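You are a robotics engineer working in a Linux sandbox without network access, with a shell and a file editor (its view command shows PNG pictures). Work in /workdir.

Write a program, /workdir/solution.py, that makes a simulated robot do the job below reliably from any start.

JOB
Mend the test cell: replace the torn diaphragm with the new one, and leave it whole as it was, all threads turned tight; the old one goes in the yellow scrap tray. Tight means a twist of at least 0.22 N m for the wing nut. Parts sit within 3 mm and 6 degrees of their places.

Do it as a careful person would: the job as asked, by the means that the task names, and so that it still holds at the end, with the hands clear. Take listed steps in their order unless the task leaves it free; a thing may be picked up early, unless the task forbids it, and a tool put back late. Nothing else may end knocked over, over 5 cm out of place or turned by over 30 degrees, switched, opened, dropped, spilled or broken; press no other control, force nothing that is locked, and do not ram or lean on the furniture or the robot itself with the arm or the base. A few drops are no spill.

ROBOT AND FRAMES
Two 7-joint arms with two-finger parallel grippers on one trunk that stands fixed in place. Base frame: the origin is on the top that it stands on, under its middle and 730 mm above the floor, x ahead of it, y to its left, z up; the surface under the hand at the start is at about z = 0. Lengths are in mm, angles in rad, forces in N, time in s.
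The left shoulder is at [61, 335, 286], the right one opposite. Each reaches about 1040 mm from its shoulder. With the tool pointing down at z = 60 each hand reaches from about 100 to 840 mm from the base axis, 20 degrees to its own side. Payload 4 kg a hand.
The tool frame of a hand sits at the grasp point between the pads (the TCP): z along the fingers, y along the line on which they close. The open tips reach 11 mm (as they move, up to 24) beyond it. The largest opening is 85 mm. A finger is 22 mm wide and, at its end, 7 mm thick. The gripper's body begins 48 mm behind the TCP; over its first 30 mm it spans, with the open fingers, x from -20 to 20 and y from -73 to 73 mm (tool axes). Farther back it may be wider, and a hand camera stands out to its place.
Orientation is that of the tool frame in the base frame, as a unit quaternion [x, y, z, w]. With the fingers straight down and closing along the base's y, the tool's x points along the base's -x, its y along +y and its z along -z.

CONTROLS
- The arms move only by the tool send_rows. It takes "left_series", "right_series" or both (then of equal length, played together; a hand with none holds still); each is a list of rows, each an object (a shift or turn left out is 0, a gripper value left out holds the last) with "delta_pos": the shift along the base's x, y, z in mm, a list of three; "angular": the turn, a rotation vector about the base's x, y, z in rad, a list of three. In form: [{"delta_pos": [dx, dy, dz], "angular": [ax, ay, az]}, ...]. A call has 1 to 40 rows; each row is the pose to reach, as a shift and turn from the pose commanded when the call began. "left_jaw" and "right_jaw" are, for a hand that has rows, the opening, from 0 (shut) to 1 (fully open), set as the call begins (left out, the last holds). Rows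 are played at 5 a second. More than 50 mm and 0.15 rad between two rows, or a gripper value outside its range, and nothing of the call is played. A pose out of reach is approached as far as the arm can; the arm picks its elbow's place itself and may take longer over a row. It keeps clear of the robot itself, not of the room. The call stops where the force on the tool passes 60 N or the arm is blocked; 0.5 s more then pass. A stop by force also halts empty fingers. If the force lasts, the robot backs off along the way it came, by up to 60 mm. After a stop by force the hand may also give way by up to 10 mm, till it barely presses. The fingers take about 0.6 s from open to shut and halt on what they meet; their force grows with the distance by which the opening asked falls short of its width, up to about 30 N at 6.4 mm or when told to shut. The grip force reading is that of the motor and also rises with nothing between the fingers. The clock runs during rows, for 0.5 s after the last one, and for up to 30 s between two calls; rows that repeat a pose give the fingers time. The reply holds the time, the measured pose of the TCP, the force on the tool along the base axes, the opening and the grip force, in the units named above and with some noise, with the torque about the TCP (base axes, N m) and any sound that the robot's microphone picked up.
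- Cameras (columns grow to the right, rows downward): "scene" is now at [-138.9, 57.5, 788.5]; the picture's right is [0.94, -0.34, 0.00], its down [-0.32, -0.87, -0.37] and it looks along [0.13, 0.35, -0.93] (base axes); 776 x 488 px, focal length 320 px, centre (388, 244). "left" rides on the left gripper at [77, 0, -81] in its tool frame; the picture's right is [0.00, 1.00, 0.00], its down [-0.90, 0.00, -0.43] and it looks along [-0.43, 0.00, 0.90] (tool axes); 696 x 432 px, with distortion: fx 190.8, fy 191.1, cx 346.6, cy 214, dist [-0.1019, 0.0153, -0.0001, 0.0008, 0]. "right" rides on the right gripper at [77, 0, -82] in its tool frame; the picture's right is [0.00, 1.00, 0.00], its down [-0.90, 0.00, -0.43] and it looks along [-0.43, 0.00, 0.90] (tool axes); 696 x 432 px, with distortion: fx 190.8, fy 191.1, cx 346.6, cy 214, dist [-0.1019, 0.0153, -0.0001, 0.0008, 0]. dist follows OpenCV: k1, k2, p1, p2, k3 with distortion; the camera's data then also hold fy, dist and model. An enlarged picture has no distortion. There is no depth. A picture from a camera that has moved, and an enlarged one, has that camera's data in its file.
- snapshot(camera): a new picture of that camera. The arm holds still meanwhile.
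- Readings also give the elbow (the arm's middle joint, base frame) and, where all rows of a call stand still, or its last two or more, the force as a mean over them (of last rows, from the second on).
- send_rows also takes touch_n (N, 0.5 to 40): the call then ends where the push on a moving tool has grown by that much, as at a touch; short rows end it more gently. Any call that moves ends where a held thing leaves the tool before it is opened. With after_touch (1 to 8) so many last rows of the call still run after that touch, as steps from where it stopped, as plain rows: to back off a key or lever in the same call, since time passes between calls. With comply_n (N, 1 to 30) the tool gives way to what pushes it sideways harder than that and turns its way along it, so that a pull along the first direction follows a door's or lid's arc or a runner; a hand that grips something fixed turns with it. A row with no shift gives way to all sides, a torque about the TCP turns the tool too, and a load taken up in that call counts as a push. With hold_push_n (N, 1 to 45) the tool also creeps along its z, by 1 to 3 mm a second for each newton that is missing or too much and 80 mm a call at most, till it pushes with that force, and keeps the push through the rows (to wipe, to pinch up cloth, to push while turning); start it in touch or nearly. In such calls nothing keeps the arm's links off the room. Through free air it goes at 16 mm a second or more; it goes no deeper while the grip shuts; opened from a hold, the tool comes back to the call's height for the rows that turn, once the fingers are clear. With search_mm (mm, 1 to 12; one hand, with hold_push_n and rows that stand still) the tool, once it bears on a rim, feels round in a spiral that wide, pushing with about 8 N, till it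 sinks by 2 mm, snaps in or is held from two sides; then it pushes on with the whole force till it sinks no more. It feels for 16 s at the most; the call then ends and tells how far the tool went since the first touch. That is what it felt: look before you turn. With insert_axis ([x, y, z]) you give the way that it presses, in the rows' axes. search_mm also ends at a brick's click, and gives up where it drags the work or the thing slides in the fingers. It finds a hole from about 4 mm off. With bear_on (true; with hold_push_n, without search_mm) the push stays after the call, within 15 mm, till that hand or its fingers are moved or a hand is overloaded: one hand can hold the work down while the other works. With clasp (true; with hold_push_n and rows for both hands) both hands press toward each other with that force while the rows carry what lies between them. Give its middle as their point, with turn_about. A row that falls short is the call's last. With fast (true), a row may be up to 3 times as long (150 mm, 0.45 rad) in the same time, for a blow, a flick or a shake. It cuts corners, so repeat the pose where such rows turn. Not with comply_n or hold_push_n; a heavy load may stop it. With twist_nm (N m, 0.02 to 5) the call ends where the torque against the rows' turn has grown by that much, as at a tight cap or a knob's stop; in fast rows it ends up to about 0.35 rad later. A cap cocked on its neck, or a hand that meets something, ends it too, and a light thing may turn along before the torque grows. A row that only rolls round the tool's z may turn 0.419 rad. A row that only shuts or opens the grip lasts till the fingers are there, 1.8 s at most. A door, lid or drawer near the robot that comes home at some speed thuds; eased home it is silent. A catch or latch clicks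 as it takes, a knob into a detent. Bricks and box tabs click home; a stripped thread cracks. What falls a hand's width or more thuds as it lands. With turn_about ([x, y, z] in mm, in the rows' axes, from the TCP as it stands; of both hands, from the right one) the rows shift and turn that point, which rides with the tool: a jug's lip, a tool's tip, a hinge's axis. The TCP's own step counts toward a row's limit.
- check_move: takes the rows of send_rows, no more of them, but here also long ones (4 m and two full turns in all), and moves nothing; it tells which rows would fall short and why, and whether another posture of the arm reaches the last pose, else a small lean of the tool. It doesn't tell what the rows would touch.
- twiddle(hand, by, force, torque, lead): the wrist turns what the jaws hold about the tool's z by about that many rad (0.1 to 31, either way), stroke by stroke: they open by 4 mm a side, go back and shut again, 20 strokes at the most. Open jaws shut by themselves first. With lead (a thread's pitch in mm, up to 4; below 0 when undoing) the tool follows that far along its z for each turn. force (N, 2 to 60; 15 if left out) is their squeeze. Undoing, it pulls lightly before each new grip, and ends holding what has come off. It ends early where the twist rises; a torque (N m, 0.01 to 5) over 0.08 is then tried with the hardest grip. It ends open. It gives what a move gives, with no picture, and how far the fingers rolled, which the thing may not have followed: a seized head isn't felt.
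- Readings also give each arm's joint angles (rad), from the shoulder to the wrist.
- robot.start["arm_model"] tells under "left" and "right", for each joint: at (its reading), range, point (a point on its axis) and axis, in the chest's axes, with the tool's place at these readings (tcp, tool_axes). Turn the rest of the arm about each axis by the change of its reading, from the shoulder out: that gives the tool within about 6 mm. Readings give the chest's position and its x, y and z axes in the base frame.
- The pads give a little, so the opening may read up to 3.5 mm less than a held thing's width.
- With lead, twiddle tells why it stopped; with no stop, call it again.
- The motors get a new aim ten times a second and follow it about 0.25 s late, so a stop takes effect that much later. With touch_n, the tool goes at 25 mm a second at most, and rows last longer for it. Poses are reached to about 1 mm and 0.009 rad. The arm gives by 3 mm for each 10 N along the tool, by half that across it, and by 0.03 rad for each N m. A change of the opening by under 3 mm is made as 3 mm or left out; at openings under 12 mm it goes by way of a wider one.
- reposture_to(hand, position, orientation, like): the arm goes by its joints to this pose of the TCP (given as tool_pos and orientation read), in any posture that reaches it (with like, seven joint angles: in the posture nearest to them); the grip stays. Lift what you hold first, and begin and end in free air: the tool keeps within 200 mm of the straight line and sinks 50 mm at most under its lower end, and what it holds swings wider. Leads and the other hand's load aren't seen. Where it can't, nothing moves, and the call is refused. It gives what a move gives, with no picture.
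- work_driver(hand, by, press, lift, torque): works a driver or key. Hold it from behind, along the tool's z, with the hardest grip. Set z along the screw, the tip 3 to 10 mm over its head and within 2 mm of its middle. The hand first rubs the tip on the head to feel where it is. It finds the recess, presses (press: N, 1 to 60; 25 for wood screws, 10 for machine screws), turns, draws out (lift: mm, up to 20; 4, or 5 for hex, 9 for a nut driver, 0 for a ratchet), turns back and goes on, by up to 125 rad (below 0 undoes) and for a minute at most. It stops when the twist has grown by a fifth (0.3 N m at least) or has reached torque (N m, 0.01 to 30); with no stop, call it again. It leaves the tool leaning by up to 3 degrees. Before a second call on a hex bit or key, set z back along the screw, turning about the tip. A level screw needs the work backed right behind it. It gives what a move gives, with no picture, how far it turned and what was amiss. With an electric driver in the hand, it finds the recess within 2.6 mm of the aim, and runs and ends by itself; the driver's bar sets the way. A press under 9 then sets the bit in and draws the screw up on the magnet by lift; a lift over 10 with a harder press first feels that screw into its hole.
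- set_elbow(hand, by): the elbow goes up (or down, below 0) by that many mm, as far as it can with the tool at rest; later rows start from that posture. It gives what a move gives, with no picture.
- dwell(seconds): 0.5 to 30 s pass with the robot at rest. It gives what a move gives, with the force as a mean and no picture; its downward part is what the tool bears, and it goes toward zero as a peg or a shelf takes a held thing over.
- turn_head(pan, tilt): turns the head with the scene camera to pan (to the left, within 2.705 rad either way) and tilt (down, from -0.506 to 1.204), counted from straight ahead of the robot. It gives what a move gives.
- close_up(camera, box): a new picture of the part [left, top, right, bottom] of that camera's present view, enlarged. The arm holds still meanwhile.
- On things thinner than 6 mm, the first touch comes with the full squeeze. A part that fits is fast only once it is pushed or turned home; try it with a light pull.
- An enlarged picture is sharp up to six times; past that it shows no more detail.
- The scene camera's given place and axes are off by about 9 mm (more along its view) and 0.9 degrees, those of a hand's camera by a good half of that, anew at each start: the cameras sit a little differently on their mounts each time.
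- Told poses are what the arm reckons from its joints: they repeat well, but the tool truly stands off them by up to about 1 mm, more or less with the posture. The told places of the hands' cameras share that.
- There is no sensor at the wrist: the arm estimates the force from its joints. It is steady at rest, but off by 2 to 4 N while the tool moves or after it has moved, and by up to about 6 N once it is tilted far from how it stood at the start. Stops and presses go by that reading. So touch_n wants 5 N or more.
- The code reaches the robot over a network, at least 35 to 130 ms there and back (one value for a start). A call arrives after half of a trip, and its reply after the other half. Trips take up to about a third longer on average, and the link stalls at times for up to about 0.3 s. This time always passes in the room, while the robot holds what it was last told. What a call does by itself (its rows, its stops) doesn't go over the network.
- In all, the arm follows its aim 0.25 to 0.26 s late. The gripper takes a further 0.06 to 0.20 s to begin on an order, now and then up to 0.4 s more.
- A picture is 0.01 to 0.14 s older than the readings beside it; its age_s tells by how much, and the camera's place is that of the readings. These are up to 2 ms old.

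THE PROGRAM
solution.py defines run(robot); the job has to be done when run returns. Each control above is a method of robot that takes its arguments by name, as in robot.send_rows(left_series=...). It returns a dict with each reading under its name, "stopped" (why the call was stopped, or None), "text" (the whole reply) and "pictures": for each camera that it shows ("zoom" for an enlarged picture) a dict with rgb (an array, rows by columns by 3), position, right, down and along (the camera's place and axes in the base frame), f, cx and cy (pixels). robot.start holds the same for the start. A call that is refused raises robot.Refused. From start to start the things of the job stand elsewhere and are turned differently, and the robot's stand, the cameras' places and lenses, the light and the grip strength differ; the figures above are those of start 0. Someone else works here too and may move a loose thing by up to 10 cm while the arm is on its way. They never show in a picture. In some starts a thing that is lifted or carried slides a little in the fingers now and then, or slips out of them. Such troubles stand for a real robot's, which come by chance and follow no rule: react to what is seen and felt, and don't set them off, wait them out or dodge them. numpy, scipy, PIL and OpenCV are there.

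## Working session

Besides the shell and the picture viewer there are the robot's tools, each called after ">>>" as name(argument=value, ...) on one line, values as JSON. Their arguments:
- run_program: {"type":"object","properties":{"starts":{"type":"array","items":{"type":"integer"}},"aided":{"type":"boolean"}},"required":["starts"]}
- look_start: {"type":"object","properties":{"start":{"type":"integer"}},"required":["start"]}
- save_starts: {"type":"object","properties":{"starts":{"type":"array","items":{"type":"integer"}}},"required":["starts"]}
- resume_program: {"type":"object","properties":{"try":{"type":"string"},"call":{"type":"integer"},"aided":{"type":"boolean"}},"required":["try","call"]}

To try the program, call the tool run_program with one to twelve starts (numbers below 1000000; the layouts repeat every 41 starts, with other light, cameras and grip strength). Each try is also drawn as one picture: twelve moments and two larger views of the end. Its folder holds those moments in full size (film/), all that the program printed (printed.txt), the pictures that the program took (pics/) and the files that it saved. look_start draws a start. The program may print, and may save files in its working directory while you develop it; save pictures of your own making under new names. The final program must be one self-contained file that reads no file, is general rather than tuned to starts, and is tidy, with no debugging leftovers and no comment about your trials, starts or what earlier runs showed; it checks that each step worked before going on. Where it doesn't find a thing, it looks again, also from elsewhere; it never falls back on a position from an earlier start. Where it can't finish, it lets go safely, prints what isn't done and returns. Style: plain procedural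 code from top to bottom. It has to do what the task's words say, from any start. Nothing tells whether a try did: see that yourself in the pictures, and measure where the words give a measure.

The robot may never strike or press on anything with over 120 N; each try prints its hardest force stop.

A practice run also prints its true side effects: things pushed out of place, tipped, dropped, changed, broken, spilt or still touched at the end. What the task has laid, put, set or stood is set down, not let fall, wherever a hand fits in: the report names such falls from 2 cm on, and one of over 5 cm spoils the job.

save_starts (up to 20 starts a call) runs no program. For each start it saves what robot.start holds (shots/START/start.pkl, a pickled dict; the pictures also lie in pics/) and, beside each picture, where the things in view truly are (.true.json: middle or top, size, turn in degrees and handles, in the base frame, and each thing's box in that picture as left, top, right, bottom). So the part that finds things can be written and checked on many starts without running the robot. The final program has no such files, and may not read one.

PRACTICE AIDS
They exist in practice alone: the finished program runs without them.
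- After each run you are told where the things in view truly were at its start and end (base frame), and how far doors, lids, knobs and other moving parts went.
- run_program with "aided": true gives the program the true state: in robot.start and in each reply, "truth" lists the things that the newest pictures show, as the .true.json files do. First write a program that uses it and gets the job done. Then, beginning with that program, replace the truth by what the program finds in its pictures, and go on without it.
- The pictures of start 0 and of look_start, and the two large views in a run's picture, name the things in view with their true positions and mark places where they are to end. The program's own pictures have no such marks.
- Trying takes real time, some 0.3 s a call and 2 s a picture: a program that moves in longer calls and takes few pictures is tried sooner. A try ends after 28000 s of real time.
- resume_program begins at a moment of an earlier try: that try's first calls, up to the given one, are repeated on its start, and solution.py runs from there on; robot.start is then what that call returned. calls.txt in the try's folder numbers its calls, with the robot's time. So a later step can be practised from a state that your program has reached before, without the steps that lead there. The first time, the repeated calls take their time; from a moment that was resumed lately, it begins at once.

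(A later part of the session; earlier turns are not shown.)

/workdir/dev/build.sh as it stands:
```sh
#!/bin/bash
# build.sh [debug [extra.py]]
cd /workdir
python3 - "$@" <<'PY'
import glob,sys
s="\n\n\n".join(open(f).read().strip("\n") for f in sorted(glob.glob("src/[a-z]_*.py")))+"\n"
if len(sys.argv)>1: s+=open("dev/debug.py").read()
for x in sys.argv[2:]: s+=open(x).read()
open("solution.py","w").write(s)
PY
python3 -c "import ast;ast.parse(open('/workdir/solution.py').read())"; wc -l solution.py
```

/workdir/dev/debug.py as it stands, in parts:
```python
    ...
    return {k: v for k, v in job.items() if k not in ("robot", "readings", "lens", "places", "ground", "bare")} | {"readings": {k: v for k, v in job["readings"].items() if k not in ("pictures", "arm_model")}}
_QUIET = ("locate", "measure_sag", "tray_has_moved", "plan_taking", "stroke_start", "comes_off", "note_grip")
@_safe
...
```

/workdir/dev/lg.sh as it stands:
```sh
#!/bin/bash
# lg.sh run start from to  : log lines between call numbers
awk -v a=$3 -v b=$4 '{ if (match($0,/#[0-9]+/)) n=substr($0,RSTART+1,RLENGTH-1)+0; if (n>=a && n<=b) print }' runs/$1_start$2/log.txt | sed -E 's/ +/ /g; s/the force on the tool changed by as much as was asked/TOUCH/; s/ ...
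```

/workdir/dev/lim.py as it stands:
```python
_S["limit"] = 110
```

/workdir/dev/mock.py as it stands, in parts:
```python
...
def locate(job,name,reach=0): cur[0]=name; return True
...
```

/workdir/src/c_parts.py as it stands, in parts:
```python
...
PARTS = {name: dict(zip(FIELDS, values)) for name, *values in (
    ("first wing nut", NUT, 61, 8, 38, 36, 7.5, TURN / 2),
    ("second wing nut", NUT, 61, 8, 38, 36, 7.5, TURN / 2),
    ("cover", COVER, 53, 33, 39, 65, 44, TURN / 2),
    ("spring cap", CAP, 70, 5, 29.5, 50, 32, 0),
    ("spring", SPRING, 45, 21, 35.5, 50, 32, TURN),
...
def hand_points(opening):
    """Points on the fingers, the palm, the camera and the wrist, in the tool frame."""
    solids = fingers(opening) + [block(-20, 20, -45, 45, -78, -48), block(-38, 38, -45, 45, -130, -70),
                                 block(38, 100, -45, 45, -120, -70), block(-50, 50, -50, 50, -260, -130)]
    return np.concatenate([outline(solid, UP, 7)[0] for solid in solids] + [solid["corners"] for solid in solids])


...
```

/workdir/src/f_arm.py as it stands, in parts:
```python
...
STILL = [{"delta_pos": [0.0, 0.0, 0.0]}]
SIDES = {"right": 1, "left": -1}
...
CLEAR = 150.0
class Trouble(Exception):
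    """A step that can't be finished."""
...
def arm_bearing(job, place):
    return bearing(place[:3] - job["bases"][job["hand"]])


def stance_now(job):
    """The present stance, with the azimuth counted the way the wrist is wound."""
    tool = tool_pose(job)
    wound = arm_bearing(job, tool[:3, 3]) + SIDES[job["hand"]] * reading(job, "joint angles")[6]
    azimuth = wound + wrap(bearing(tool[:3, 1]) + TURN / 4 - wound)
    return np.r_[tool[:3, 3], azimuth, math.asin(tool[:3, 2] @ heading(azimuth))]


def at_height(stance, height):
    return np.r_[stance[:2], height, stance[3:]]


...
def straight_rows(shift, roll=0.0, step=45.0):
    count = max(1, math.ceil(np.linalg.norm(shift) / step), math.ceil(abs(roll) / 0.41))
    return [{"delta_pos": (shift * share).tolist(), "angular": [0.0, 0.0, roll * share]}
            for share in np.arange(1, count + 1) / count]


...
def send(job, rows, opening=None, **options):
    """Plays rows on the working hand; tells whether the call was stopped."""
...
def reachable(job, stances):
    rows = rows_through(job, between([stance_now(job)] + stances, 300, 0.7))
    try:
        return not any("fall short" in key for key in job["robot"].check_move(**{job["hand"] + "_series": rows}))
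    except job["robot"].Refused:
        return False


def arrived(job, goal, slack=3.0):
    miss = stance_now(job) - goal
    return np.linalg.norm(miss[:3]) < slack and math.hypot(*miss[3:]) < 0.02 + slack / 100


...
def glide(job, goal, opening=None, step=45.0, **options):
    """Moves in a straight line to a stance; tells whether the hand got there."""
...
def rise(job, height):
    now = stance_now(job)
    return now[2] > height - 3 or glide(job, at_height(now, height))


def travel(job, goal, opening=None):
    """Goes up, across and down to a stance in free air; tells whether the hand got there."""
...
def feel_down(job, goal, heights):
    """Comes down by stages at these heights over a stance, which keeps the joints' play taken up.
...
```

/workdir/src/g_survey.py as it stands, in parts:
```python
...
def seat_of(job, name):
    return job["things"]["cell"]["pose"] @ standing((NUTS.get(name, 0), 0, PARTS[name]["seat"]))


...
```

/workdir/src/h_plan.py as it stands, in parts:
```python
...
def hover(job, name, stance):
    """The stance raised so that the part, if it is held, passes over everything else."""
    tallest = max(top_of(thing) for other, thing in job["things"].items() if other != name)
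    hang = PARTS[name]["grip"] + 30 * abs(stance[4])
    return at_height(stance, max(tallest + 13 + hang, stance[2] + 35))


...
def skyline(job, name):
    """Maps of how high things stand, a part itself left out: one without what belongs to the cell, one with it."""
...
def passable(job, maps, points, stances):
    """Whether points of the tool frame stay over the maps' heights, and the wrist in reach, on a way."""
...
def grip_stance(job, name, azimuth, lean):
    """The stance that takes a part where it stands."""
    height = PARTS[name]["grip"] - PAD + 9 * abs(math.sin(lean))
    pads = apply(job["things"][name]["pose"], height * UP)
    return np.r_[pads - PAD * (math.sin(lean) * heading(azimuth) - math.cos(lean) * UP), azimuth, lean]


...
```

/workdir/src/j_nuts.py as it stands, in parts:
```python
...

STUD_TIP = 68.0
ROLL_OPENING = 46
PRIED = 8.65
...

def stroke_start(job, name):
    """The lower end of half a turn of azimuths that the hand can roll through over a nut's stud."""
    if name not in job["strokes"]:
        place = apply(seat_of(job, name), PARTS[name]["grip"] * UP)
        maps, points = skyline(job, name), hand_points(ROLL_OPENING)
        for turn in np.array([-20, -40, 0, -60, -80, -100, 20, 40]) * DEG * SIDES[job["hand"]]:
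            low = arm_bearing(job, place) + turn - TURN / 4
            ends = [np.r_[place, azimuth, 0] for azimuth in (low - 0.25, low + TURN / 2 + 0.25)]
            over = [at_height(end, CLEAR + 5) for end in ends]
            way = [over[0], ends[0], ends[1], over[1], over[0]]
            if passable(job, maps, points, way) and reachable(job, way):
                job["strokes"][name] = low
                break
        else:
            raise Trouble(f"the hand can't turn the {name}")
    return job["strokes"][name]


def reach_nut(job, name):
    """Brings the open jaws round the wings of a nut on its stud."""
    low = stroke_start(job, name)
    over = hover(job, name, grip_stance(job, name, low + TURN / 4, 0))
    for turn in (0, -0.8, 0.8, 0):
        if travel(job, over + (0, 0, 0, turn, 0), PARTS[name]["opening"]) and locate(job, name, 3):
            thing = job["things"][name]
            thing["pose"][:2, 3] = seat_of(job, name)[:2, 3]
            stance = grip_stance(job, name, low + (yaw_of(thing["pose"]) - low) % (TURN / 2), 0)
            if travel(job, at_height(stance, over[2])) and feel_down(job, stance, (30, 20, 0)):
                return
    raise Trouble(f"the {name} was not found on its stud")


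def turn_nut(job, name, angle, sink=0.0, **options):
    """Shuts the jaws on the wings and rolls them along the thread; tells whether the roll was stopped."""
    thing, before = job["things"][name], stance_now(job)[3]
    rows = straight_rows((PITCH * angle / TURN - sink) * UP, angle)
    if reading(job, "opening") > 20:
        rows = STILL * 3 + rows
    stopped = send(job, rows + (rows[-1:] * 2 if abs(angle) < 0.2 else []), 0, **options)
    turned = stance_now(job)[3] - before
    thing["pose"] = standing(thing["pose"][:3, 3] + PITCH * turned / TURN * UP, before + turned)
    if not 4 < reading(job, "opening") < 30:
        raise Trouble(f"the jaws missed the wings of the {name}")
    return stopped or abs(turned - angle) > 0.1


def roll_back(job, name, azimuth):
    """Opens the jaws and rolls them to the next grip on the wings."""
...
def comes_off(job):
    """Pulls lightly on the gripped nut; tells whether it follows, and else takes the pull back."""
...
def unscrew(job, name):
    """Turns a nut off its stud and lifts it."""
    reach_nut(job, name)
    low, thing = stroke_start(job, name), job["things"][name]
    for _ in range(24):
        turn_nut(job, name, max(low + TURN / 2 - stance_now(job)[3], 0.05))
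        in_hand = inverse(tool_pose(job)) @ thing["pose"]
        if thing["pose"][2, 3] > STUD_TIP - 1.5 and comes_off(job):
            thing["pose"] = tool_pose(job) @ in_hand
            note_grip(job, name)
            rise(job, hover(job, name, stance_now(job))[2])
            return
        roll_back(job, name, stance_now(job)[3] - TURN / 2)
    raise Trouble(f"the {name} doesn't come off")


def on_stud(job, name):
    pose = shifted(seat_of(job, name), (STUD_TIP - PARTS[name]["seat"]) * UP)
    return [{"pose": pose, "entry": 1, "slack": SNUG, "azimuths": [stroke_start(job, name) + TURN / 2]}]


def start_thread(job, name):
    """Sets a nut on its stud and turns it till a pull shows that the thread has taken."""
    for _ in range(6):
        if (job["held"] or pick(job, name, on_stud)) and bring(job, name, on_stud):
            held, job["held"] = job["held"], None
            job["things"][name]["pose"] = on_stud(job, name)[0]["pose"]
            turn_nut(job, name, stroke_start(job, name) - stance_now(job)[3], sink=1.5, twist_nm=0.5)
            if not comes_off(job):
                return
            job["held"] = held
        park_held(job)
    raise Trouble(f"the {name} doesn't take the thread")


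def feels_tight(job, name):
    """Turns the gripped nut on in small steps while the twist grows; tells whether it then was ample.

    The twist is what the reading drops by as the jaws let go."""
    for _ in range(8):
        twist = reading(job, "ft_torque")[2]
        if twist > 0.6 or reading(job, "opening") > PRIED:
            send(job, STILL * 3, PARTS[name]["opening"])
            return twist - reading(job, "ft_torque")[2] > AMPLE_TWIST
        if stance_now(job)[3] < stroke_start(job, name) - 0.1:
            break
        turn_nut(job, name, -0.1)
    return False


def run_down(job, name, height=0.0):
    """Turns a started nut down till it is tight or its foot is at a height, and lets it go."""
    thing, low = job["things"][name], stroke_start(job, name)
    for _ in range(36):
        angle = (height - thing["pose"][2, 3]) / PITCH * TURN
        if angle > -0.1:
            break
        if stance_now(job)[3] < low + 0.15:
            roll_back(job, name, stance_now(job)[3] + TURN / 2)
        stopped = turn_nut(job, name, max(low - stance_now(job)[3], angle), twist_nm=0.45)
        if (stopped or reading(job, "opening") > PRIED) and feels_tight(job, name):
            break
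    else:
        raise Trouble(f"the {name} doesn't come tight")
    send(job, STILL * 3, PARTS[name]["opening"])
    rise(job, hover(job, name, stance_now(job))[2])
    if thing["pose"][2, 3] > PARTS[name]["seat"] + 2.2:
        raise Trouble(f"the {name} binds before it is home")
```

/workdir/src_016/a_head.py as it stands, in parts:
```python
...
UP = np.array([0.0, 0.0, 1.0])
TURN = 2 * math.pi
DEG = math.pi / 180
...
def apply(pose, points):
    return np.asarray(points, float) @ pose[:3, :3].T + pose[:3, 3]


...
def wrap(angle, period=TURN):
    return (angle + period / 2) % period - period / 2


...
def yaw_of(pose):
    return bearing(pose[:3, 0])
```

```bash
cd /workdir; dev/lg.sh 018 0 0 200 330 | grep -v "send1[01] \|send1 " | tail -48
```

```text
 #43 send3 t52 [ 36.8 107.2 118.4] az45.2 F [-1.4, -0.1, -0.3] Tz 0.15 o 36.3 e647 j3 0.29 j7 -0.64 {'touch_n': 12} 
 #44 send4 t54 [ 37.1 106.9 99.4] az45.2 F [-0.1, -0.2, 0.4] Tz 0.09 o 36.3 e638 j3 0.28 j7 -0.64 {'touch_n': 12} 
 < reach_nut ['first wing nut'] #44 False checks 1 cpu 0.6
 #45 send9 t56 [ 36.7 107.2 99.9] az163.3 F [-1.4, -0.7, -1.2] Tz 0.21 o 8.1 e550 j3 -1.15 j7 0.38 
 #66 send3 t128 [ 36.3 107.2 105. ] az163.3 F [-1.0, 7.1, -11.4] Tz 0.17 o 8.1 e566 j3 -1.09 j7 0.43 
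 < comes_off [] #67 False cpu 0.0
 #71 send3 t139 [ 36.6 107.3 106. ] az163.7 F [-3.7, 2.9, -11.0] Tz 0.17 o 8.1 e560 j3 -1.12 j7 0.43 
 < comes_off [] #72 False cpu 0.0
 #75 send3 t148 [ 37.9 106. 110. ] az163.3 F [-1.1, 1.3, -0.8] Tz 0.28 o 8.1 e568 j3 -1.10 j7 0.45 
 < comes_off [] #75 True cpu 0.0
 #76 TRUTH wing nut [37.0, 106.0, 86.0] yaw 163.0 tilt 5
 < note_grip ['first wing nut'] #76 False in hand [-0.29 0. 38.2 ] n173 cpu 0.1
 < unscrew ['first wing nut'] #77 False checks 1 cpu 0.8
 > carry ['first wing nut', 'parking'] #77
 > bring ['first wing nut', 'parking'] #77
 #79 send16 t154 [176.8 133.7 141. ] az45.4 F [-2.0, 1.0, -2.0] Tz 0.18 o 8.1 e621 j3 -0.62 j7 -0.92 
 > lower_onto [] #79
 #80 TRUTH wing nut [177.0, 135.0, 117.0] yaw 45.0 tilt 5
 < measure_sag [] #80 0.73 first wing nut in hand [-0.28 0. 37.2 ] err [-0.2 -1.38 0.8 ] yaw 45.4 true 45.0 tilt 5/0.3 cpu 0.1
 #81 send2 t156 [176.9 134.4 57.7] az45.0 F [-0.1, 0.4, -1.2] Tz 0.13 o 8.1 e584 j3 -0.55 j7 -1.00 
 #82 send2 t156 [176.7 133.7 49.6] az44.9 F [-0.3, 0.5, -0.8] Tz 0.04 o 8.1 e580 j3 -0.54 j7 -1.01 {'touch_n': 12} 
 #83 send2 t158 [176.3 134. 44.3] az45.0 F [-0.9, 1.5, -2.4] Tz 0.18 o 8.1 e579 j3 -0.53 j7 -1.01 {'touch_n': 12} 
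 #84 send9 t159 [176.2 134.1 38.9] az45.0 F [-0.6, 0.7, -0.7] Tz 0.18 o 8.1 e576 j3 -0.53 j7 -1.02 {'touch_n': 6} STOP 6 : TOUCH; the commanded pose now lies on the row's line, as far along as the tool got
 #85 send6 t161 [176.2 134.1 38.9] az45.0 F [-0.5, 0.6, -0.5] Tz 0.1 o 8.1 e576 j3 -0.53 j7 -1.02 {'touch_n': 10} STOP 5 : TOUCH; the commanded pose now lies on the row's line, as far along as the tool got
 < lower_onto [] #85 True off goal [-0.92 0.4 1.7 ] cpu 0.1
 < bring ['first wing nut', 'parking'] #85 [176.78 133.85 0. ] checks 1 cpu 1.3
 > release ['first wing nut'] #85
 #86 send3 t163 [176.2 134.2 38.9] az45.0 F [-0.3, 0.8, -1.0] Tz 0.11 o 36.0 e576 j3 -0.53 j7 -1.02 
 #87 send3 t164 [176.3 133.6 142.5] az45.0 F [-0.3, 1.6, -2.3] Tz -0.06 o 36.0 e621 j3 -0.61 j7 -0.91 
 #88 TRUTH wing nut [178.0, 137.0, 14.0] yaw 45.0 tilt 0
 < locate ['first wing nut'] #88 True q [0.5, 0.41, 0.39] at [177.79 136.12 0. ] err [-0.21 -0.88 0. ] yaw 44.0 true 45.0 tilt 0/0.0 cpu 0.9
 < release ['first wing nut'] #88 True cpu 1.0
 < carry ['first wing nut', 'parking'] #88 False checks 1 cpu 2.3
 > unscrew ['second wing nut'] #88
 > reach_nut ['second wing nut'] #88
 #89 CHK 17 [132.95 203.18 155. ] az-42 lean0 right hand would fall short: row 9, 10, 11, 12, 13, 14, 15, 16, 17 (row 9: the arm would meet the robot's body; short by 0.0 mm and 0.541 rad; another posture of the arm reaches the last pose)
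 #90 CHK 17 [132.95 203.18 155. ] az-62 lean0 right hand would fall short: row 9, 10, 11, 12, 13, 14, 15, 16, 17 (row 9: the arm would meet the robot's body; short by 0.0 mm and 0.192 rad; another posture of the arm reaches the last pose)
 #91 CHK 16 [132.95 203.18 155. ] az-22 lean0 right hand would fall short: row 7, 8, 9, 10, 11, 12, 13, 14, 15, 16 (row 7: the arm would meet the robot's body; short by 0.0 mm and 0.297 rad; another posture of the arm reaches the last pose)
 #92 CHK 18 [132.95 203.18 155. ] az-82 lean0 right hand would fall short: row 11, 12, 13, 14, 15, 16, 17, 18 (row 11: the arm would meet the robot's body; short by 0.0 mm and 0.454 rad; another posture of the arm reaches the last pose)
 #93 CHK 18 [132.95 203.18 155. ] az-102 lean0 right hand would fall short: row 11, 12, 13, 14, 15, 16, 17, 18 (row 11: the arm would meet the robot's body; short by 0.0 mm and 0.105 rad; another posture of the arm reaches the last pose)
 #94 CHK 19 [132.95 203.18 155. ] az-122 lean0 right hand would fall short: row 6, 13, 14 (row 6: the arm would meet the robot's body; short by 52.0 mm and 0.017 rad; another posture of the arm reaches the last pose)
 #95 CHK 16 [132.95 203.18 155. ] az-2 lean0 right hand would fall short: row 7, 8, 9, 10, 11, 12, 13, 14, 15, 16 (row 7: the arm would meet the robot's body; short by 0.0 mm and 0.646 rad; another posture of the arm reaches the last pose)
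 #96 CHK 15 [132.95 203.18 155. ] az18 lean0 right hand would fall short: row 5, 6, 7, 8, 9, 10, 11, 12, 13, 14, 15 (row 5: the arm would meet the robot's body; short by 0.0 mm and 0.384 rad; another posture of the arm reaches the last pose)
 PRINT Stopped: the hand can't turn the second wing nut. Not done: open the cell; put the torn diaphragm in the tray; fit the new diaphragm; put the cell together; tighten the wing nuts.
 > clear_away [] #96
 #97 send3 t167 [176.7 133.7 142.3] az45.0 F [-0.6, 0.7, -1.9] Tz 0.03 o 56.1 e620 j3 -0.61 j7 -0.91 
 #98 send2 t168 [176.3 134.7 220.5] az45.0 F [-0.2, 1.8, -1.6] Tz 0.16 o 56.1 e643 j3 -0.68 j7 -0.86 
 < clear_away [] #98 False cpu 0.0
```

View /workdir/runs/018_start0/film.png

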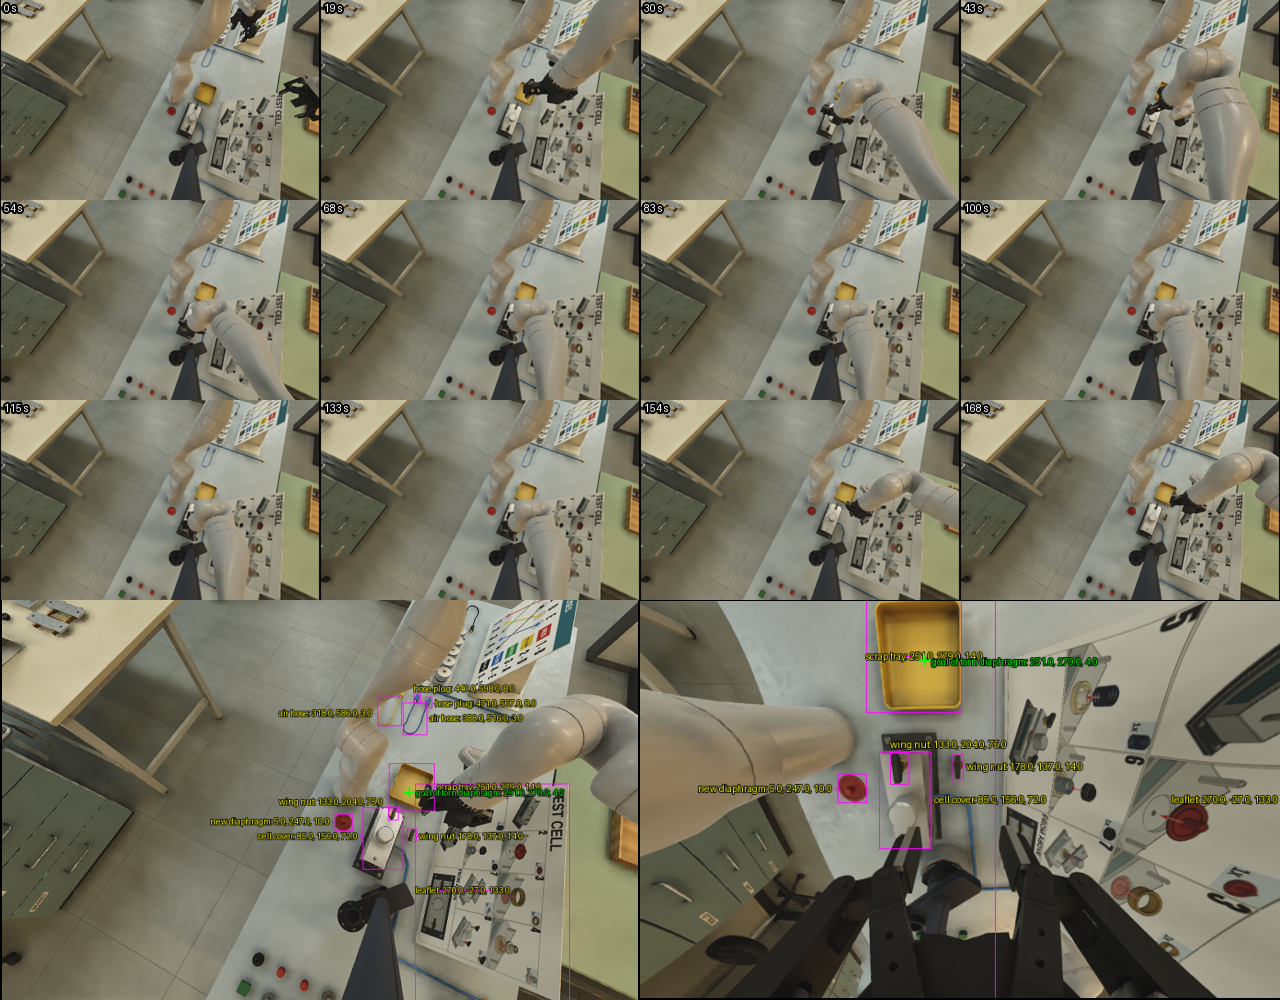

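```bash
cd /workdir; python3 - <<'E'
def sub(path, old, new, count=1):
    s=open(path).read()
    assert old in s, (path, old)
    open(path,'w').write(s.replace(old,new,count))
P='src/j_nuts.py'
s=open(P).read()
a=s.index('def stroke_start('); b=s.index('def turn_nut(')
s=s[:a]+'''def mid_stroke(job, name):
    """The middle of half a turn of azimuths that the hand can roll through over a nut's stud."""
    if name not in job["strokes"]:
        place = apply(seat_of(job, name), PARTS[name]["grip"] * UP)
        maps, points = skyline(job, name), hand_points(ROLL_OPENING)
        for turn in sorted(range(-100, 50, 10), key=lambda degrees: abs(degrees + 24)):
            middle = np.r_[place, arm_bearing(job, place) + SIDES[job["hand"]] * turn * DEG, 0]
            over = at_height(middle, CLEAR)
            way = [over, middle, middle - (0, 0, 0, QUARTER + 0.22, 0), middle + (0, 0, 10, QUARTER + 0.08, 0), middle, over]
            if passable(job, maps, points, way) and reachable(job, way):
                job["strokes"][name] = middle[3]
                break
        else:
            raise Trouble(f"the hand can't turn the {name}")
    return job["strokes"][name]


def reach_nut(job, name):
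    """Brings the open jaws round the wings of a nut on its stud."""
    thing, middle = job["things"][name], mid_stroke(job, name)
    for turn in (0, -0.6, 0.6, 0):
        stance = grip_stance(job, name, middle, 0)
        over = hover(job, name, stance)
        if travel(job, over + (0, 0, 0, turn, 0), ROLL_OPENING) and locate(job, name, 3):
            thing["pose"][:2, 3] = stance[:2]
            if (arrived(job, over) or glide(job, over)) and feel_down(job, stance, (30, 20, 0)):
                roll_back(job, name, middle + wrap(yaw_of(thing["pose"]) - middle, TURN / 2))
                return
    raise Trouble(f"the {name} was not found on its stud")


def leave_stud(job, name):
    """Rolls the hand to the middle of its stroke and lifts it."""
    stance = np.r_[stance_now(job)[:3], mid_stroke(job, name), 0]
    send(job, straight_rows(0 * UP, stance[3] - stance_now(job)[3]))
    rise(job, hover(job, name, stance)[2])


'''+s[b:]
open(P,'w').write(s)
sub(P,'STUD_TIP = 68.0\n','QUARTER = TURN / 4\nSTUD_TIP = 68.0\n')
sub(P,'''    low, thing = stroke_start(job, name), job["things"][name]
    for _ in range(24):
        turn_nut(job, name, max(low + TURN / 2 - stance_now(job)[3], 0.05))
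''','''    thing = job["things"][name]
    for _ in range(24):
        turn_nut(job, name, max(mid_stroke(job, name) + QUARTER - stance_now(job)[3], 0.05))
''')
sub(P,'''            rise(job, hover(job, name, stance_now(job))[2])
            return
''','''            leave_stud(job, name)
            return
''')
sub(P,'[stroke_start(job, name) + TURN / 2]','[mid_stroke(job, name)]')
sub(P,'''            turn_nut(job, name, stroke_start(job, name) - stance_now(job)[3], sink=1.5, twist_nm=0.5)
            if not comes_off(job):
                return
            job["held"] = held
''','''            send(job, straight_rows(0 * UP, QUARTER))
            turn_nut(job, name, -TURN / 2, sink=1.5, twist_nm=0.5)
            if not comes_off(job):
                return
            job["held"] = held
            leave_stud(job, name)
''')
sub(P,'''stance_now(job)[3] < stroke_start(job, name) - 0.1''','''stance_now(job)[3] < mid_stroke(job, name) - QUARTER - 0.1''')
sub(P,'''    thing, low = job["things"][name], stroke_start(job, name)
    for _ in range(36):''','''    thing, low = job["things"][name], mid_stroke(job, name) - QUARTER
    for _ in range(36):''')
sub(P,'''        if stance_now(job)[3] < low + 0.15:
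''','''        if stance_now(job)[3] < low + 0.08:
''')
sub(P,'''    send(job, STILL * 3, PARTS[name]["opening"])
    rise(job, hover(job, name, stance_now(job))[2])
    if thing''','''    send(job, STILL * 3, ROLL_OPENING)
    leave_stud(job, name)
    if thing''')
sub(P,'''            send(job, STILL * 3, PARTS[name]["opening"])
            return twist''','''            send(job, STILL * 3, ROLL_OPENING)
            return twist''')
s=open('dev/debug.py').read().replace('stroke_start','mid_stroke'); open('dev/debug.py','w').write(s)
E
grep -n stroke_start src/*; python3 dev/mock.py 2 7 12; echo '_S["limit"] = 190' > dev/lim.py; dev/build.sh debug
```

```text
The test cell is mended and the torn diaphragm lies in the tray.
2 337 71 1838 5.7
The test cell is mended and the torn diaphragm lies in the tray.
7 342 52 1785 4.9
The test cell is mended and the torn diaphragm lies in the tray.
12 341 91 1851 5.6
1580 solution.py
```

>>> run_program(starts=[0,1,3,4,7,10,12,15,17,23,35,36], aided=true)

```text
start 0: the program ran to its end; ended at 621 s after 513 calls; force stops 0; side effects: none; picture: runs/019_start0/film.png
truly, at the start (base frame, mm): new diaphragm middle [5.0, 247.0, 10.0], turned 50.0 degrees; clamp ring middle [85.0, 156.0, 46.0], turned -135.0 degrees; cell cover middle [85.0, 156.0, 72.0], turned -135.0 degrees; wing nut middle [133.0, 204.0, 75.0], turned -135.0 degrees; wing nut middle [37.0, 107.0, 75.0], turned -135.0 degrees; yellow scrap tray top [251.0, 279.0, 4.0], turned -135.0 degrees; leaflet middle [270.0, -27.0, 133.0], turned -131.0 degrees; air hose middle [388.0, 516.0, 3.0]; hose plug middle [471.0, 567.0, 8.0], turned -32.0 degrees; hose plug middle [440.0, 598.0, 8.0], turned 103.0 degrees; air hose middle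 [318.0, 586.0, 3.0]; hose plug middle [400.0, 638.0, 8.0], turned -19.0 degrees; hose plug middle [369.0, 669.0, 8.0], turned 122.0 degrees; scrap tray middle [251.0, 279.0, 14.0], turned -135.0 degrees
truly, at the end (base frame, mm): cell cover middle [86.0, 156.0, 72.0], turned -135.0 degrees; wing nut middle [212.0, 185.0, 14.0], turned -135.0 degrees; wing nut middle [37.0, 107.0, 82.0], turned -106.0 degrees; torn diaphragm middle [253.0, 281.0, 14.0], turned -135.0 degrees; yellow scrap tray top [251.0, 279.0, 4.0], turned -135.0 degrees; leaflet middle [270.0, -27.0, 133.0], turned -131.0 degrees; scrap tray middle [251.0, 279.0, 14.0], turned -135.0 degrees; hose plug middle [400.0, 638.0, 8.0], turned -19.0 degrees; hose plug middle [440.0, 598.0, 8.0], turned 103.0 degrees; hose plug middle [369.0, 669.0, 8.0], turned 122.0 degrees; hose plug middle [471.0, 567.0, 8.0], turned -32.0 degrees; stud cap middle [-243.0, -113.0, 12.0], turned -133.0 degrees; blanking plug middle [-197.0, -160.0, 12.0], turned -146.0 degrees; air hose middle [318.0, 586.0, 3.0]; stud cap middle [-289.0, -66.0, 12.0], turned -125.0 degrees; air hose middle [388.0, 516.0, 3.0]
Stopped: the jaws missed the wings of the first wing nut. Not done: tighten the wing nuts.

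start 1: the program ran to its end; ended at 604 s after 442 calls; force stops 0; side effects: none; picture: runs/019_start1/film.png
truly, at the start (base frame, mm): new diaphragm middle [81.0, 86.0, 10.0], turned -63.0 degrees; clamp ring middle [226.0, 226.0, 46.0], turned -135.0 degrees; cell cover middle [226.0, 226.0, 72.0], turned -135.0 degrees; wing nut middle [274.0, 274.0, 75.0], turned -135.0 degrees; wing nut middle [178.0, 178.0, 75.0], turned -135.0 degrees; yellow scrap tray top [392.0, 350.0, 4.0], turned -135.0 degrees; leaflet middle [418.0, 64.0, 133.0], turned -127.0 degrees; scrap tray middle [392.0, 350.0, 14.0], turned -135.0 degrees; air hose middle [459.0, 657.0, 3.0]; air hose middle [530.0, 587.0, 3.0]
truly, at the end (base frame, mm): new diaphragm middle [227.0, 227.0, 45.0], turned -64.0 degrees; clamp ring middle [227.0, 227.0, 46.0], turned -149.0 degrees; cell cover middle [227.0, 226.0, 72.0], turned -135.0 degrees; wing nut middle [227.0, 126.0, 14.0], turned -30.0 degrees; wing nut middle [319.0, 205.0, 14.0], turned 15.0 degrees; torn diaphragm middle [382.0, 340.0, 14.0], turned -119.0 degrees; yellow scrap tray top [392.0, 350.0, 4.0], turned -135.0 degrees; leaflet middle [418.0, 64.0, 133.0], turned -127.0 degrees; scrap tray middle [392.0, 350.0, 14.0], turned -135.0 degrees
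Stopped: the first wing nut was not found within reach. Not done: tighten the wing nuts.

start 3: the program ran to its end; ended at 284 s after 133 calls; force stops 0; side effects: none; picture: runs/019_start3/film.png
truly, at the start (base frame, mm): new diaphragm middle [284.0, 144.0, 10.0], turned 14.0 degrees; clamp ring middle [156.0, 156.0, 46.0], turned -135.0 degrees; cell cover middle [156.0, 156.0, 72.0], turned -135.0 degrees; wing nut middle [204.0, 204.0, 75.0], turned -135.0 degrees; wing nut middle [107.0, 107.0, 75.0], turned -135.0 degrees; yellow scrap tray top [322.0, 279.0, 4.0], turned -135.0 degrees; leaflet middle [417.0, 44.0, 133.0], turned -139.0 degrees; air hose middle [388.0, 586.0, 3.0]; air hose middle [459.0, 516.0, 3.0]; hose plug middle [471.0, 638.0, 8.0], turned -19.0 degrees; hose plug middle [511.0, 598.0, 8.0], turned 103.0 degrees; hose plug middle [440.0, 669.0, 8.0], turned 122.0 degrees; hose plug middle [542.0, 567.0, 8.0], turned -32.0 degrees; scrap tray middle [322.0, 279.0, 14.0], turned -135.0 degrees
truly, at the end (base frame, mm): new diaphragm middle [284.0, 144.0, 10.0], turned 14.0 degrees; clamp ring middle [156.0, 156.0, 46.0], turned -135.0 degrees; cell cover middle [156.0, 156.0, 72.0], turned -135.0 degrees; wing nut middle [241.0, 241.0, 8.0], turned -45.0 degrees; wing nut middle [156.0, 56.0, 14.0], turned 150.0 degrees; yellow scrap tray top [328.0, 285.0, 4.0], turned -138.0 degrees; scrap tray middle [328.0, 285.0, 14.0], turned -138.0 degrees; leaflet middle [417.0, 44.0, 133.0], turned -139.0 degrees; hose plug middle [440.0, 669.0, 8.0], turned 122.0 degrees; air hose middle [388.0, 586.0, 3.0]
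Stopped: the jaws missed the wings of the second wing nut. Not done: open the cell; put the torn diaphragm in the tray; fit the new diaphragm; put the cell together; tighten the wing nuts.

start 4: the program ran to its end; ended at 613 s after 453 calls; force stops 0; side effects: none; picture: runs/019_start4/film.png
truly, at the start (base frame, mm): new diaphragm middle [41.0, 211.0, 10.0], turned -75.0 degrees; clamp ring middle [156.0, 156.0, 46.0], turned -135.0 degrees; cell cover middle [156.0, 156.0, 72.0], turned -135.0 degrees; wing nut middle [204.0, 204.0, 75.0], turned -135.0 degrees; wing nut middle [107.0, 107.0, 75.0], turned -135.0 degrees; yellow scrap tray top [322.0, 279.0, 4.0], turned -135.0 degrees; leaflet middle [431.0, 50.0, 133.0], turned -143.0 degrees; air hose middle [459.0, 516.0, 3.0]; air hose middle [388.0, 586.0, 3.0]; hose plug middle [511.0, 598.0, 8.0], turned 103.0 degrees; hose plug middle [542.0, 567.0, 8.0], turned -32.0 degrees; hose plug middle [471.0, 638.0, 8.0], turned -19.0 degrees; hose plug middle [440.0, 669.0, 8.0], turned 122.0 degrees; scrap tray middle [322.0, 279.0, 14.0], turned -135.0 degrees
truly, at the end (base frame, mm): cell cover middle [155.0, 156.0, 72.0], turned -135.0 degrees; wing nut middle [147.0, 50.0, 14.0], turned -30.0 degrees; wing nut middle [107.0, 107.0, 82.0], turned 42.0 degrees; torn diaphragm middle [323.0, 280.0, 14.0], turned -151.0 degrees; yellow scrap tray top [322.0, 280.0, 4.0], turned -135.0 degrees; scrap tray middle [322.0, 280.0, 14.0], turned -135.0 degrees; leaflet middle [431.0, 50.0, 133.0], turned -143.0 degrees; stud cap middle [-172.0, -113.0, 12.0], turned -133.0 degrees; blanking plug middle [-126.0, -160.0, 12.0], turned -146.0 degrees; hose plug middle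 [440.0, 669.0, 8.0], turned 122.0 degrees; cable grommet middle [-265.0, -20.0, 15.0], turned -127.0 degrees; air hose middle [388.0, 586.0, 3.0]
Stopped: the jaws missed the wings of the first wing nut. Not done: tighten the wing nuts.

start 7: the program ran to its end; ended at 76 s after 52 calls; force stops 0; side effects: none; picture: runs/019_start7/film.png
truly, at the start (base frame, mm): new diaphragm middle [323.0, -608.0, 10.0], turned -28.0 degrees; clamp ring middle [339.0, -481.0, 46.0], turned -45.0 degrees; cell cover middle [339.0, -481.0, 72.0], turned -45.0 degrees; wing nut middle [291.0, -433.0, 75.0], turned -45.0 degrees; wing nut middle [388.0, -529.0, 75.0], turned -45.0 degrees; yellow scrap tray top [216.0, -315.0, 4.0], turned -45.0 degrees; leaflet middle [560.0, -266.0, 133.0], turned -51.0 degrees; scrap tray middle [216.0, -315.0, 14.0], turned -45.0 degrees
truly, at the end (base frame, mm): new diaphragm middle [323.0, -608.0, 10.0], turned -28.0 degrees; clamp ring middle [340.0, -481.0, 46.0], turned -45.0 degrees; cell cover middle [339.0, -481.0, 72.0], turned -45.0 degrees; wing nut middle [291.0, -433.0, 76.0], turned -39.0 degrees; wing nut middle [388.0, -529.0, 75.0], turned -45.0 degrees; yellow scrap tray top [216.0, -315.0, 4.0], turned -45.0 degrees; scrap tray middle [216.0, -315.0, 14.0], turned -45.0 degrees; leaflet middle [560.0, -266.0, 133.0], turned -51.0 degrees
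Stopped: the jaws missed the wings of the first wing nut. Not done: open the cell; put the torn diaphragm in the tray; fit the new diaphragm; put the cell together; tighten the wing nuts.

start 10: the program ran to its end; ended at 572 s after 417 calls; force stops 0; side effects: none; picture: runs/019_start10/film.png
truly, at the start (base frame, mm): new diaphragm middle [260.0, 175.0, 10.0], turned 179.0 degrees; clamp ring middle [156.0, 226.0, 46.0], turned -135.0 degrees; cell cover middle [156.0, 226.0, 72.0], turned -135.0 degrees; wing nut middle [204.0, 274.0, 75.0], turned -135.0 degrees; wing nut middle [107.0, 178.0, 75.0], turned -135.0 degrees; yellow scrap tray top [322.0, 350.0, 4.0], turned -135.0 degrees; leaflet middle [346.0, 4.0, 133.0], turned -140.0 degrees; air hose middle [459.0, 587.0, 3.0]; scrap tray middle [322.0, 350.0, 14.0], turned -135.0 degrees; air hose middle [388.0, 657.0, 3.0]; hose plug middle [542.0, 638.0, 8.0], turned -32.0 degrees; hose plug middle [511.0, 669.0, 8.0], turned 103.0 degrees; hose plug middle [471.0, 708.0, 8.0], turned -19.0 degrees; hose plug middle [440.0, 740.0, 8.0], turned 122.0 degrees
truly, at the end (base frame, mm): new diaphragm middle [155.0, 226.0, 46.0], turned -166.0 degrees; clamp ring middle [155.0, 226.0, 46.0], turned -135.0 degrees; piston middle [155.0, 226.0, 53.0], turned -133.0 degrees; spring middle [430.0, 311.0, 15.0], turned -163.0 degrees; spring cap middle [340.0, 226.0, 8.0], turned 180.0 degrees; cell cover middle [-14.0, 170.0, 19.0], turned 135.0 degrees; wing nut middle [275.0, 248.0, 14.0], turned -150.0 degrees; wing nut middle [141.0, 114.0, 14.0], turned -15.0 degrees; torn diaphragm middle [322.0, 350.0, 14.0], turned -149.0 degrees; yellow scrap tray top [322.0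, 350.0, 4.0], turned -135.0 degrees; leaflet middle [346.0, 4.0, 133.0], turned -140.0 degrees; scrap tray middle [322.0, 350.0, 14.0], turned -135.0 degrees
Stopped: the spring was not found within reach. Not done: put the cell together; tighten the wing nuts.

start 12: the program ran to its end; ended at 641 s after 594 calls; force stops 0; side effects: none; picture: runs/019_start12/film.png
truly, at the start (base frame, mm): new diaphragm middle [267.0, 179.0, 10.0], turned -4.0 degrees; clamp ring middle [156.0, 226.0, 46.0], turned -135.0 degrees; cell cover middle [156.0, 226.0, 72.0], turned -135.0 degrees; wing nut middle [204.0, 274.0, 75.0], turned -135.0 degrees; wing nut middle [107.0, 178.0, 75.0], turned -135.0 degrees; yellow scrap tray top [322.0, 350.0, 4.0], turned -135.0 degrees; leaflet middle [391.0, 77.0, 133.0], turned -136.0 degrees; air hose middle [459.0, 587.0, 3.0]; scrap tray middle [322.0, 350.0, 14.0], turned -135.0 degrees; hose plug middle [542.0, 638.0, 8.0], turned -32.0 degrees; air hose middle [388.0, 657.0, 3.0]; hose plug middle [511.0, 669.0, 8.0], turned 103.0 degrees; hose plug middle [471.0, 708.0, 8.0], turned -19.0 degrees
truly, at the end (base frame, mm): new diaphragm middle [155.0, 228.0, 45.0], turned 10.0 degrees; cell cover middle [156.0, 227.0, 72.0], turned -135.0 degrees; wing nut middle [283.0, 255.0, 14.0], turned -150.0 degrees; wing nut middle [107.0, 178.0, 82.0], turned -116.0 degrees; torn diaphragm middle [323.0, 351.0, 14.0], turned -150.0 degrees; yellow scrap tray top [322.0, 350.0, 4.0], turned -135.0 degrees; leaflet middle [391.0, 77.0, 133.0], turned -136.0 degrees; scrap tray middle [322.0, 350.0, 14.0], turned -135.0 degrees; stud cap middle [-219.0, 4.0, 12.0], turned -125.0 degrees; cable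 grommet middle [-265.0, 51.0, 15.0], turned -127.0 degrees
Stopped: the jaws missed the wings of the first wing nut. Not done: tighten the wing nuts.

start 15: the program ran to its end; ended at 606 s after 448 calls; force stops 0; side effects: none; picture: runs/019_start15/film.png
truly, at the start (base frame, mm): new diaphragm middle [68.0, 78.0, 10.0], turned -91.0 degrees; clamp ring middle [226.0, 226.0, 46.0], turned -135.0 degrees; cell cover middle [226.0, 226.0, 72.0], turned -135.0 degrees; wing nut middle [274.0, 274.0, 75.0], turned -135.0 degrees; wing nut middle [178.0, 178.0, 75.0], turned -135.0 degrees; yellow scrap tray top [392.0, 350.0, 4.0], turned -135.0 degrees; leaflet middle [510.0, 149.0, 133.0], turned -139.0 degrees; scrap tray middle [392.0, 350.0, 14.0], turned -135.0 degrees; air hose middle [530.0, 587.0, 3.0]; air hose middle [459.0, 657.0, 3.0]; hose plug middle [612.0, 638.0, 8.0], turned -32.0 degrees; hose plug middle [581.0, 669.0, 8.0], turned 103.0 degrees; hose plug middle [542.0, 708.0, 8.0], turned -19.0 degrees; hose plug middle [511.0, 740.0, 8.0], turned 122.0 degrees
truly, at the end (base frame, mm): cell cover middle [227.0, 226.0, 72.0], turned -135.0 degrees; wing nut middle [76.0, 174.0, 14.0], turned 60.0 degrees; wing nut middle [178.0, 178.0, 82.0], turned -124.0 degrees; torn diaphragm middle [384.0, 339.0, 14.0], turned -120.0 degrees; yellow scrap tray top [393.0, 350.0, 4.0], turned -135.0 degrees; leaflet middle [510.0, 149.0, 133.0], turned -139.0 degrees; scrap tray middle [393.0, 350.0, 14.0], turned -135.0 degrees; blanking plug middle [-55.0, -89.0, 12.0], turned -146.0 degrees; stud cap middle [-102.0, -42.0, 12.0], turned -133.0 degrees; stud cap middle [-148.0, 4.0, 12.0], turned -125.0 degrees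; cable grommet middle [-194.0, 51.0, 15.0], turned -127.0 degrees
Stopped: the jaws missed the wings of the first wing nut. Not done: tighten the wing nuts.

start 17: the program ran to its end; ended at 468 s after 813 calls; force stops 0; side effects: none; picture: runs/019_start17/film.png
truly, at the start (base frame, mm): new diaphragm middle [287.0, 210.0, 10.0], turned 18.0 degrees; clamp ring middle [156.0, 226.0, 46.0], turned -135.0 degrees; cell cover middle [156.0, 226.0, 72.0], turned -135.0 degrees; wing nut middle [204.0, 274.0, 75.0], turned -135.0 degrees; wing nut middle [107.0, 178.0, 75.0], turned -135.0 degrees; yellow scrap tray top [322.0, 350.0, 4.0], turned -135.0 degrees; leaflet middle [336.0, 6.0, 133.0], turned -127.0 degrees; air hose middle [459.0, 587.0, 3.0]; hose plug middle [542.0, 638.0, 8.0], turned -32.0 degrees; hose plug middle [511.0, 669.0, 8.0], turned 103.0 degrees; air hose middle [388.0, 657.0, 3.0]; hose plug middle [471.0, 708.0, 8.0], turned -19.0 degrees; scrap tray middle [322.0, 350.0, 14.0], turned -135.0 degrees; hose plug middle [440.0, 740.0, 8.0], turned 122.0 degrees
truly, at the end (base frame, mm): new diaphragm middle [287.0, 210.0, 10.0], turned 18.0 degrees; clamp ring middle [156.0, 226.0, 46.0], turned -135.0 degrees; piston middle [-78.0, 122.0, 14.0], turned -134.0 degrees; spring middle [374.0, 276.0, 15.0], turned -75.0 degrees; spring cap middle [93.0, 108.0, 8.0], turned -135.0 degrees; cell cover middle [-14.0, 171.0, 19.0], turned 135.0 degrees; wing nut middle [247.0, 148.0, 14.0], turned 30.0 degrees; wing nut middle [143.0, 112.0, 14.0], turned -30.0 degrees; torn diaphragm middle [155.0, 225.0, 46.0], turned -135.0 degrees; yellow scrap tray top [322.0, 350.0, 4.0], turned -135.0 degrees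; scrap tray middle [322.0, 350.0, 14.0], turned -135.0 degrees; leaflet middle [336.0, 6.0, 133.0], turned -127.0 degrees; hose plug middle [440.0, 740.0, 8.0], turned 122.0 degrees; air hose middle [388.0, 657.0, 3.0]
Stopped: the clamp ring could not be set in place. Not done: open the cell; put the torn diaphragm in the tray; fit the new diaphragm; put the cell together; tighten the wing nuts.

start 23: the program ran to its end; ended at 623 s after 567 calls; force stops 0; side effects: none; picture: runs/019_start23/film.png
truly, at the start (base frame, mm): new diaphragm middle [89.0, 58.0, 10.0], turned 39.0 degrees; clamp ring middle [156.0, 226.0, 46.0], turned -135.0 degrees; cell cover middle [156.0, 226.0, 72.0], turned -135.0 degrees; wing nut middle [204.0, 274.0, 75.0], turned -135.0 degrees; wing nut middle [107.0, 178.0, 75.0], turned -135.0 degrees; yellow scrap tray top [322.0, 350.0, 4.0], turned -135.0 degrees; leaflet middle [392.0, 83.0, 133.0], turned -122.0 degrees; air hose middle [459.0, 587.0, 3.0]; air hose middle [388.0, 657.0, 3.0]; scrap tray middle [322.0, 350.0, 14.0], turned -135.0 degrees; hose plug middle [511.0, 669.0, 8.0], turned 103.0 degrees; hose plug middle [471.0, 708.0, 8.0], turned -19.0 degrees; hose plug middle [542.0, 638.0, 8.0], turned -32.0 degrees; hose plug middle [440.0, 740.0, 8.0], turned 122.0 degrees
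truly, at the end (base frame, mm): new diaphragm middle [156.0, 227.0, 45.0], turned 39.0 degrees; cell cover middle [155.0, 226.0, 72.0], turned -135.0 degrees; wing nut middle [148.0, 121.0, 14.0], turned 150.0 degrees; wing nut middle [107.0, 178.0, 82.0], turned -115.0 degrees; torn diaphragm middle [323.0, 351.0, 14.0], turned -150.0 degrees; yellow scrap tray top [322.0, 350.0, 4.0], turned -135.0 degrees; leaflet middle [392.0, 83.0, 133.0], turned -122.0 degrees; scrap tray middle [322.0, 350.0, 14.0], turned -135.0 degrees; blanking plug middle [-126.0, -89.0, 12.0], turned -146.0 degrees; stud cap middle [-219.0, 4.0, 12.0], turned -125.0 degrees; cable grommet middle [-265.0, 51.0, 15.0], turned -127.0 degrees
Stopped: the jaws missed the wings of the first wing nut. Not done: tighten the wing nuts.

start 35: the program ran to its end; ended at 769 s after 1374 calls; force stops 0; side effects: none; picture: runs/019_start35/film.png
truly, at the start (base frame, mm): new diaphragm middle [52.0, 167.0, 10.0], turned -95.0 degrees; clamp ring middle [191.0, 262.0, 46.0], turned -135.0 degrees; cell cover middle [191.0, 262.0, 72.0], turned -135.0 degrees; wing nut middle [239.0, 310.0, 75.0], turned -135.0 degrees; wing nut middle [143.0, 214.0, 75.0], turned -135.0 degrees; yellow scrap tray top [357.0, 385.0, 4.0], turned -135.0 degrees; leaflet middle [414.0, 57.0, 133.0], turned -137.0 degrees; scrap tray middle [357.0, 385.0, 14.0], turned -135.0 degrees; air hose middle [494.0, 622.0, 3.0]; air hose middle [424.0, 692.0, 3.0]; hose plug middle [546.0, 704.0, 8.0], turned 103.0 degrees; hose plug middle [577.0, 673.0, 8.0], turned -32.0 degrees; hose plug middle [506.0, 744.0, 8.0], turned -19.0 degrees; hose plug middle [475.0, 775.0, 8.0], turned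 122.0 degrees
truly, at the end (base frame, mm): new diaphragm middle [191.0, 262.0, 45.0], turned -110.0 degrees; cell cover middle [191.0, 262.0, 72.0], turned -135.0 degrees; wing nut middle [128.0, 114.0, 14.0], turned 45.0 degrees; wing nut middle [82.0, 188.0, 8.0], turned 116.0 degrees; torn diaphragm middle [359.0, 386.0, 14.0], turned -151.0 degrees; yellow scrap tray top [357.0, 385.0, 4.0], turned -135.0 degrees; leaflet middle [414.0, 57.0, 133.0], turned -137.0 degrees; scrap tray middle [357.0, 385.0, 14.0], turned -135.0 degrees; stud cap middle [-137.0, -7.0, 12.0], turned -133.0 degrees; stud cap middle [-183.0, 40.0, 12.0], turned -125.0 degrees; cable grommet middle [-230.0, 86.0, 15.0], turned -127.0 degrees
Stopped: the jaws missed the wings of the first wing nut. Not done: tighten the wing nuts.

start 36: the program ran to its end; ended at 514 s after 802 calls; force stops 0; side effects: none; picture: runs/019_start36/film.png
truly, at the start (base frame, mm): new diaphragm middle [277.0, 227.0, 10.0], turned -81.0 degrees; clamp ring middle [191.0, 262.0, 46.0], turned -135.0 degrees; cell cover middle [191.0, 262.0, 72.0], turned -135.0 degrees; wing nut middle [239.0, 310.0, 75.0], turned -135.0 degrees; wing nut middle [143.0, 214.0, 75.0], turned -135.0 degrees; yellow scrap tray top [357.0, 385.0, 4.0], turned -135.0 degrees; leaflet middle [401.0, 93.0, 133.0], turned -143.0 degrees; air hose middle [424.0, 692.0, 3.0]; air hose middle [494.0, 622.0, 3.0]; scrap tray middle [357.0, 385.0, 14.0], turned -135.0 degrees; hose plug middle [506.0, 744.0, 8.0], turned -19.0 degrees; hose plug middle [546.0, 704.0, 8.0], turned 103.0 degrees; hose plug middle [475.0, 775.0, 8.0], turned 122.0 degrees; hose plug middle [577.0, 673.0, 8.0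], turned -32.0 degrees
truly, at the end (base frame, mm): new diaphragm middle [277.0, 227.0, 10.0], turned -81.0 degrees; clamp ring middle [190.0, 261.0, 46.0], turned -135.0 degrees; piston middle [-57.0, 114.0, 14.0], turned -141.0 degrees; spring middle [126.0, 100.0, 15.0], turned -60.0 degrees; spring cap middle [346.0, 220.0, 8.0], turned 15.0 degrees; cell cover middle [20.0, 164.0, 19.0], turned 135.0 degrees; wing nut middle [162.0, 135.0, 14.0], turned -15.0 degrees; wing nut middle [353.0, 269.0, 14.0], turned 45.0 degrees; torn diaphragm middle [190.0, 261.0, 46.0], turned -135.0 degrees; yellow scrap tray top [357.0, 385.0, 4.0], turned -135.0 degrees; leaflet middle [401.0, 93.0, 133.0], turned -143.0 degrees; scrap tray middle [357.0, 385.0, 14.0], turned -135.0 degrees
The cover has slipped out of the fingers.
Stopped: the clamp ring could not be set in place. Not done: open the cell; put the torn diaphragm in the tray; fit the new diaphragm; put the cell together; tighten the wing nuts.
```

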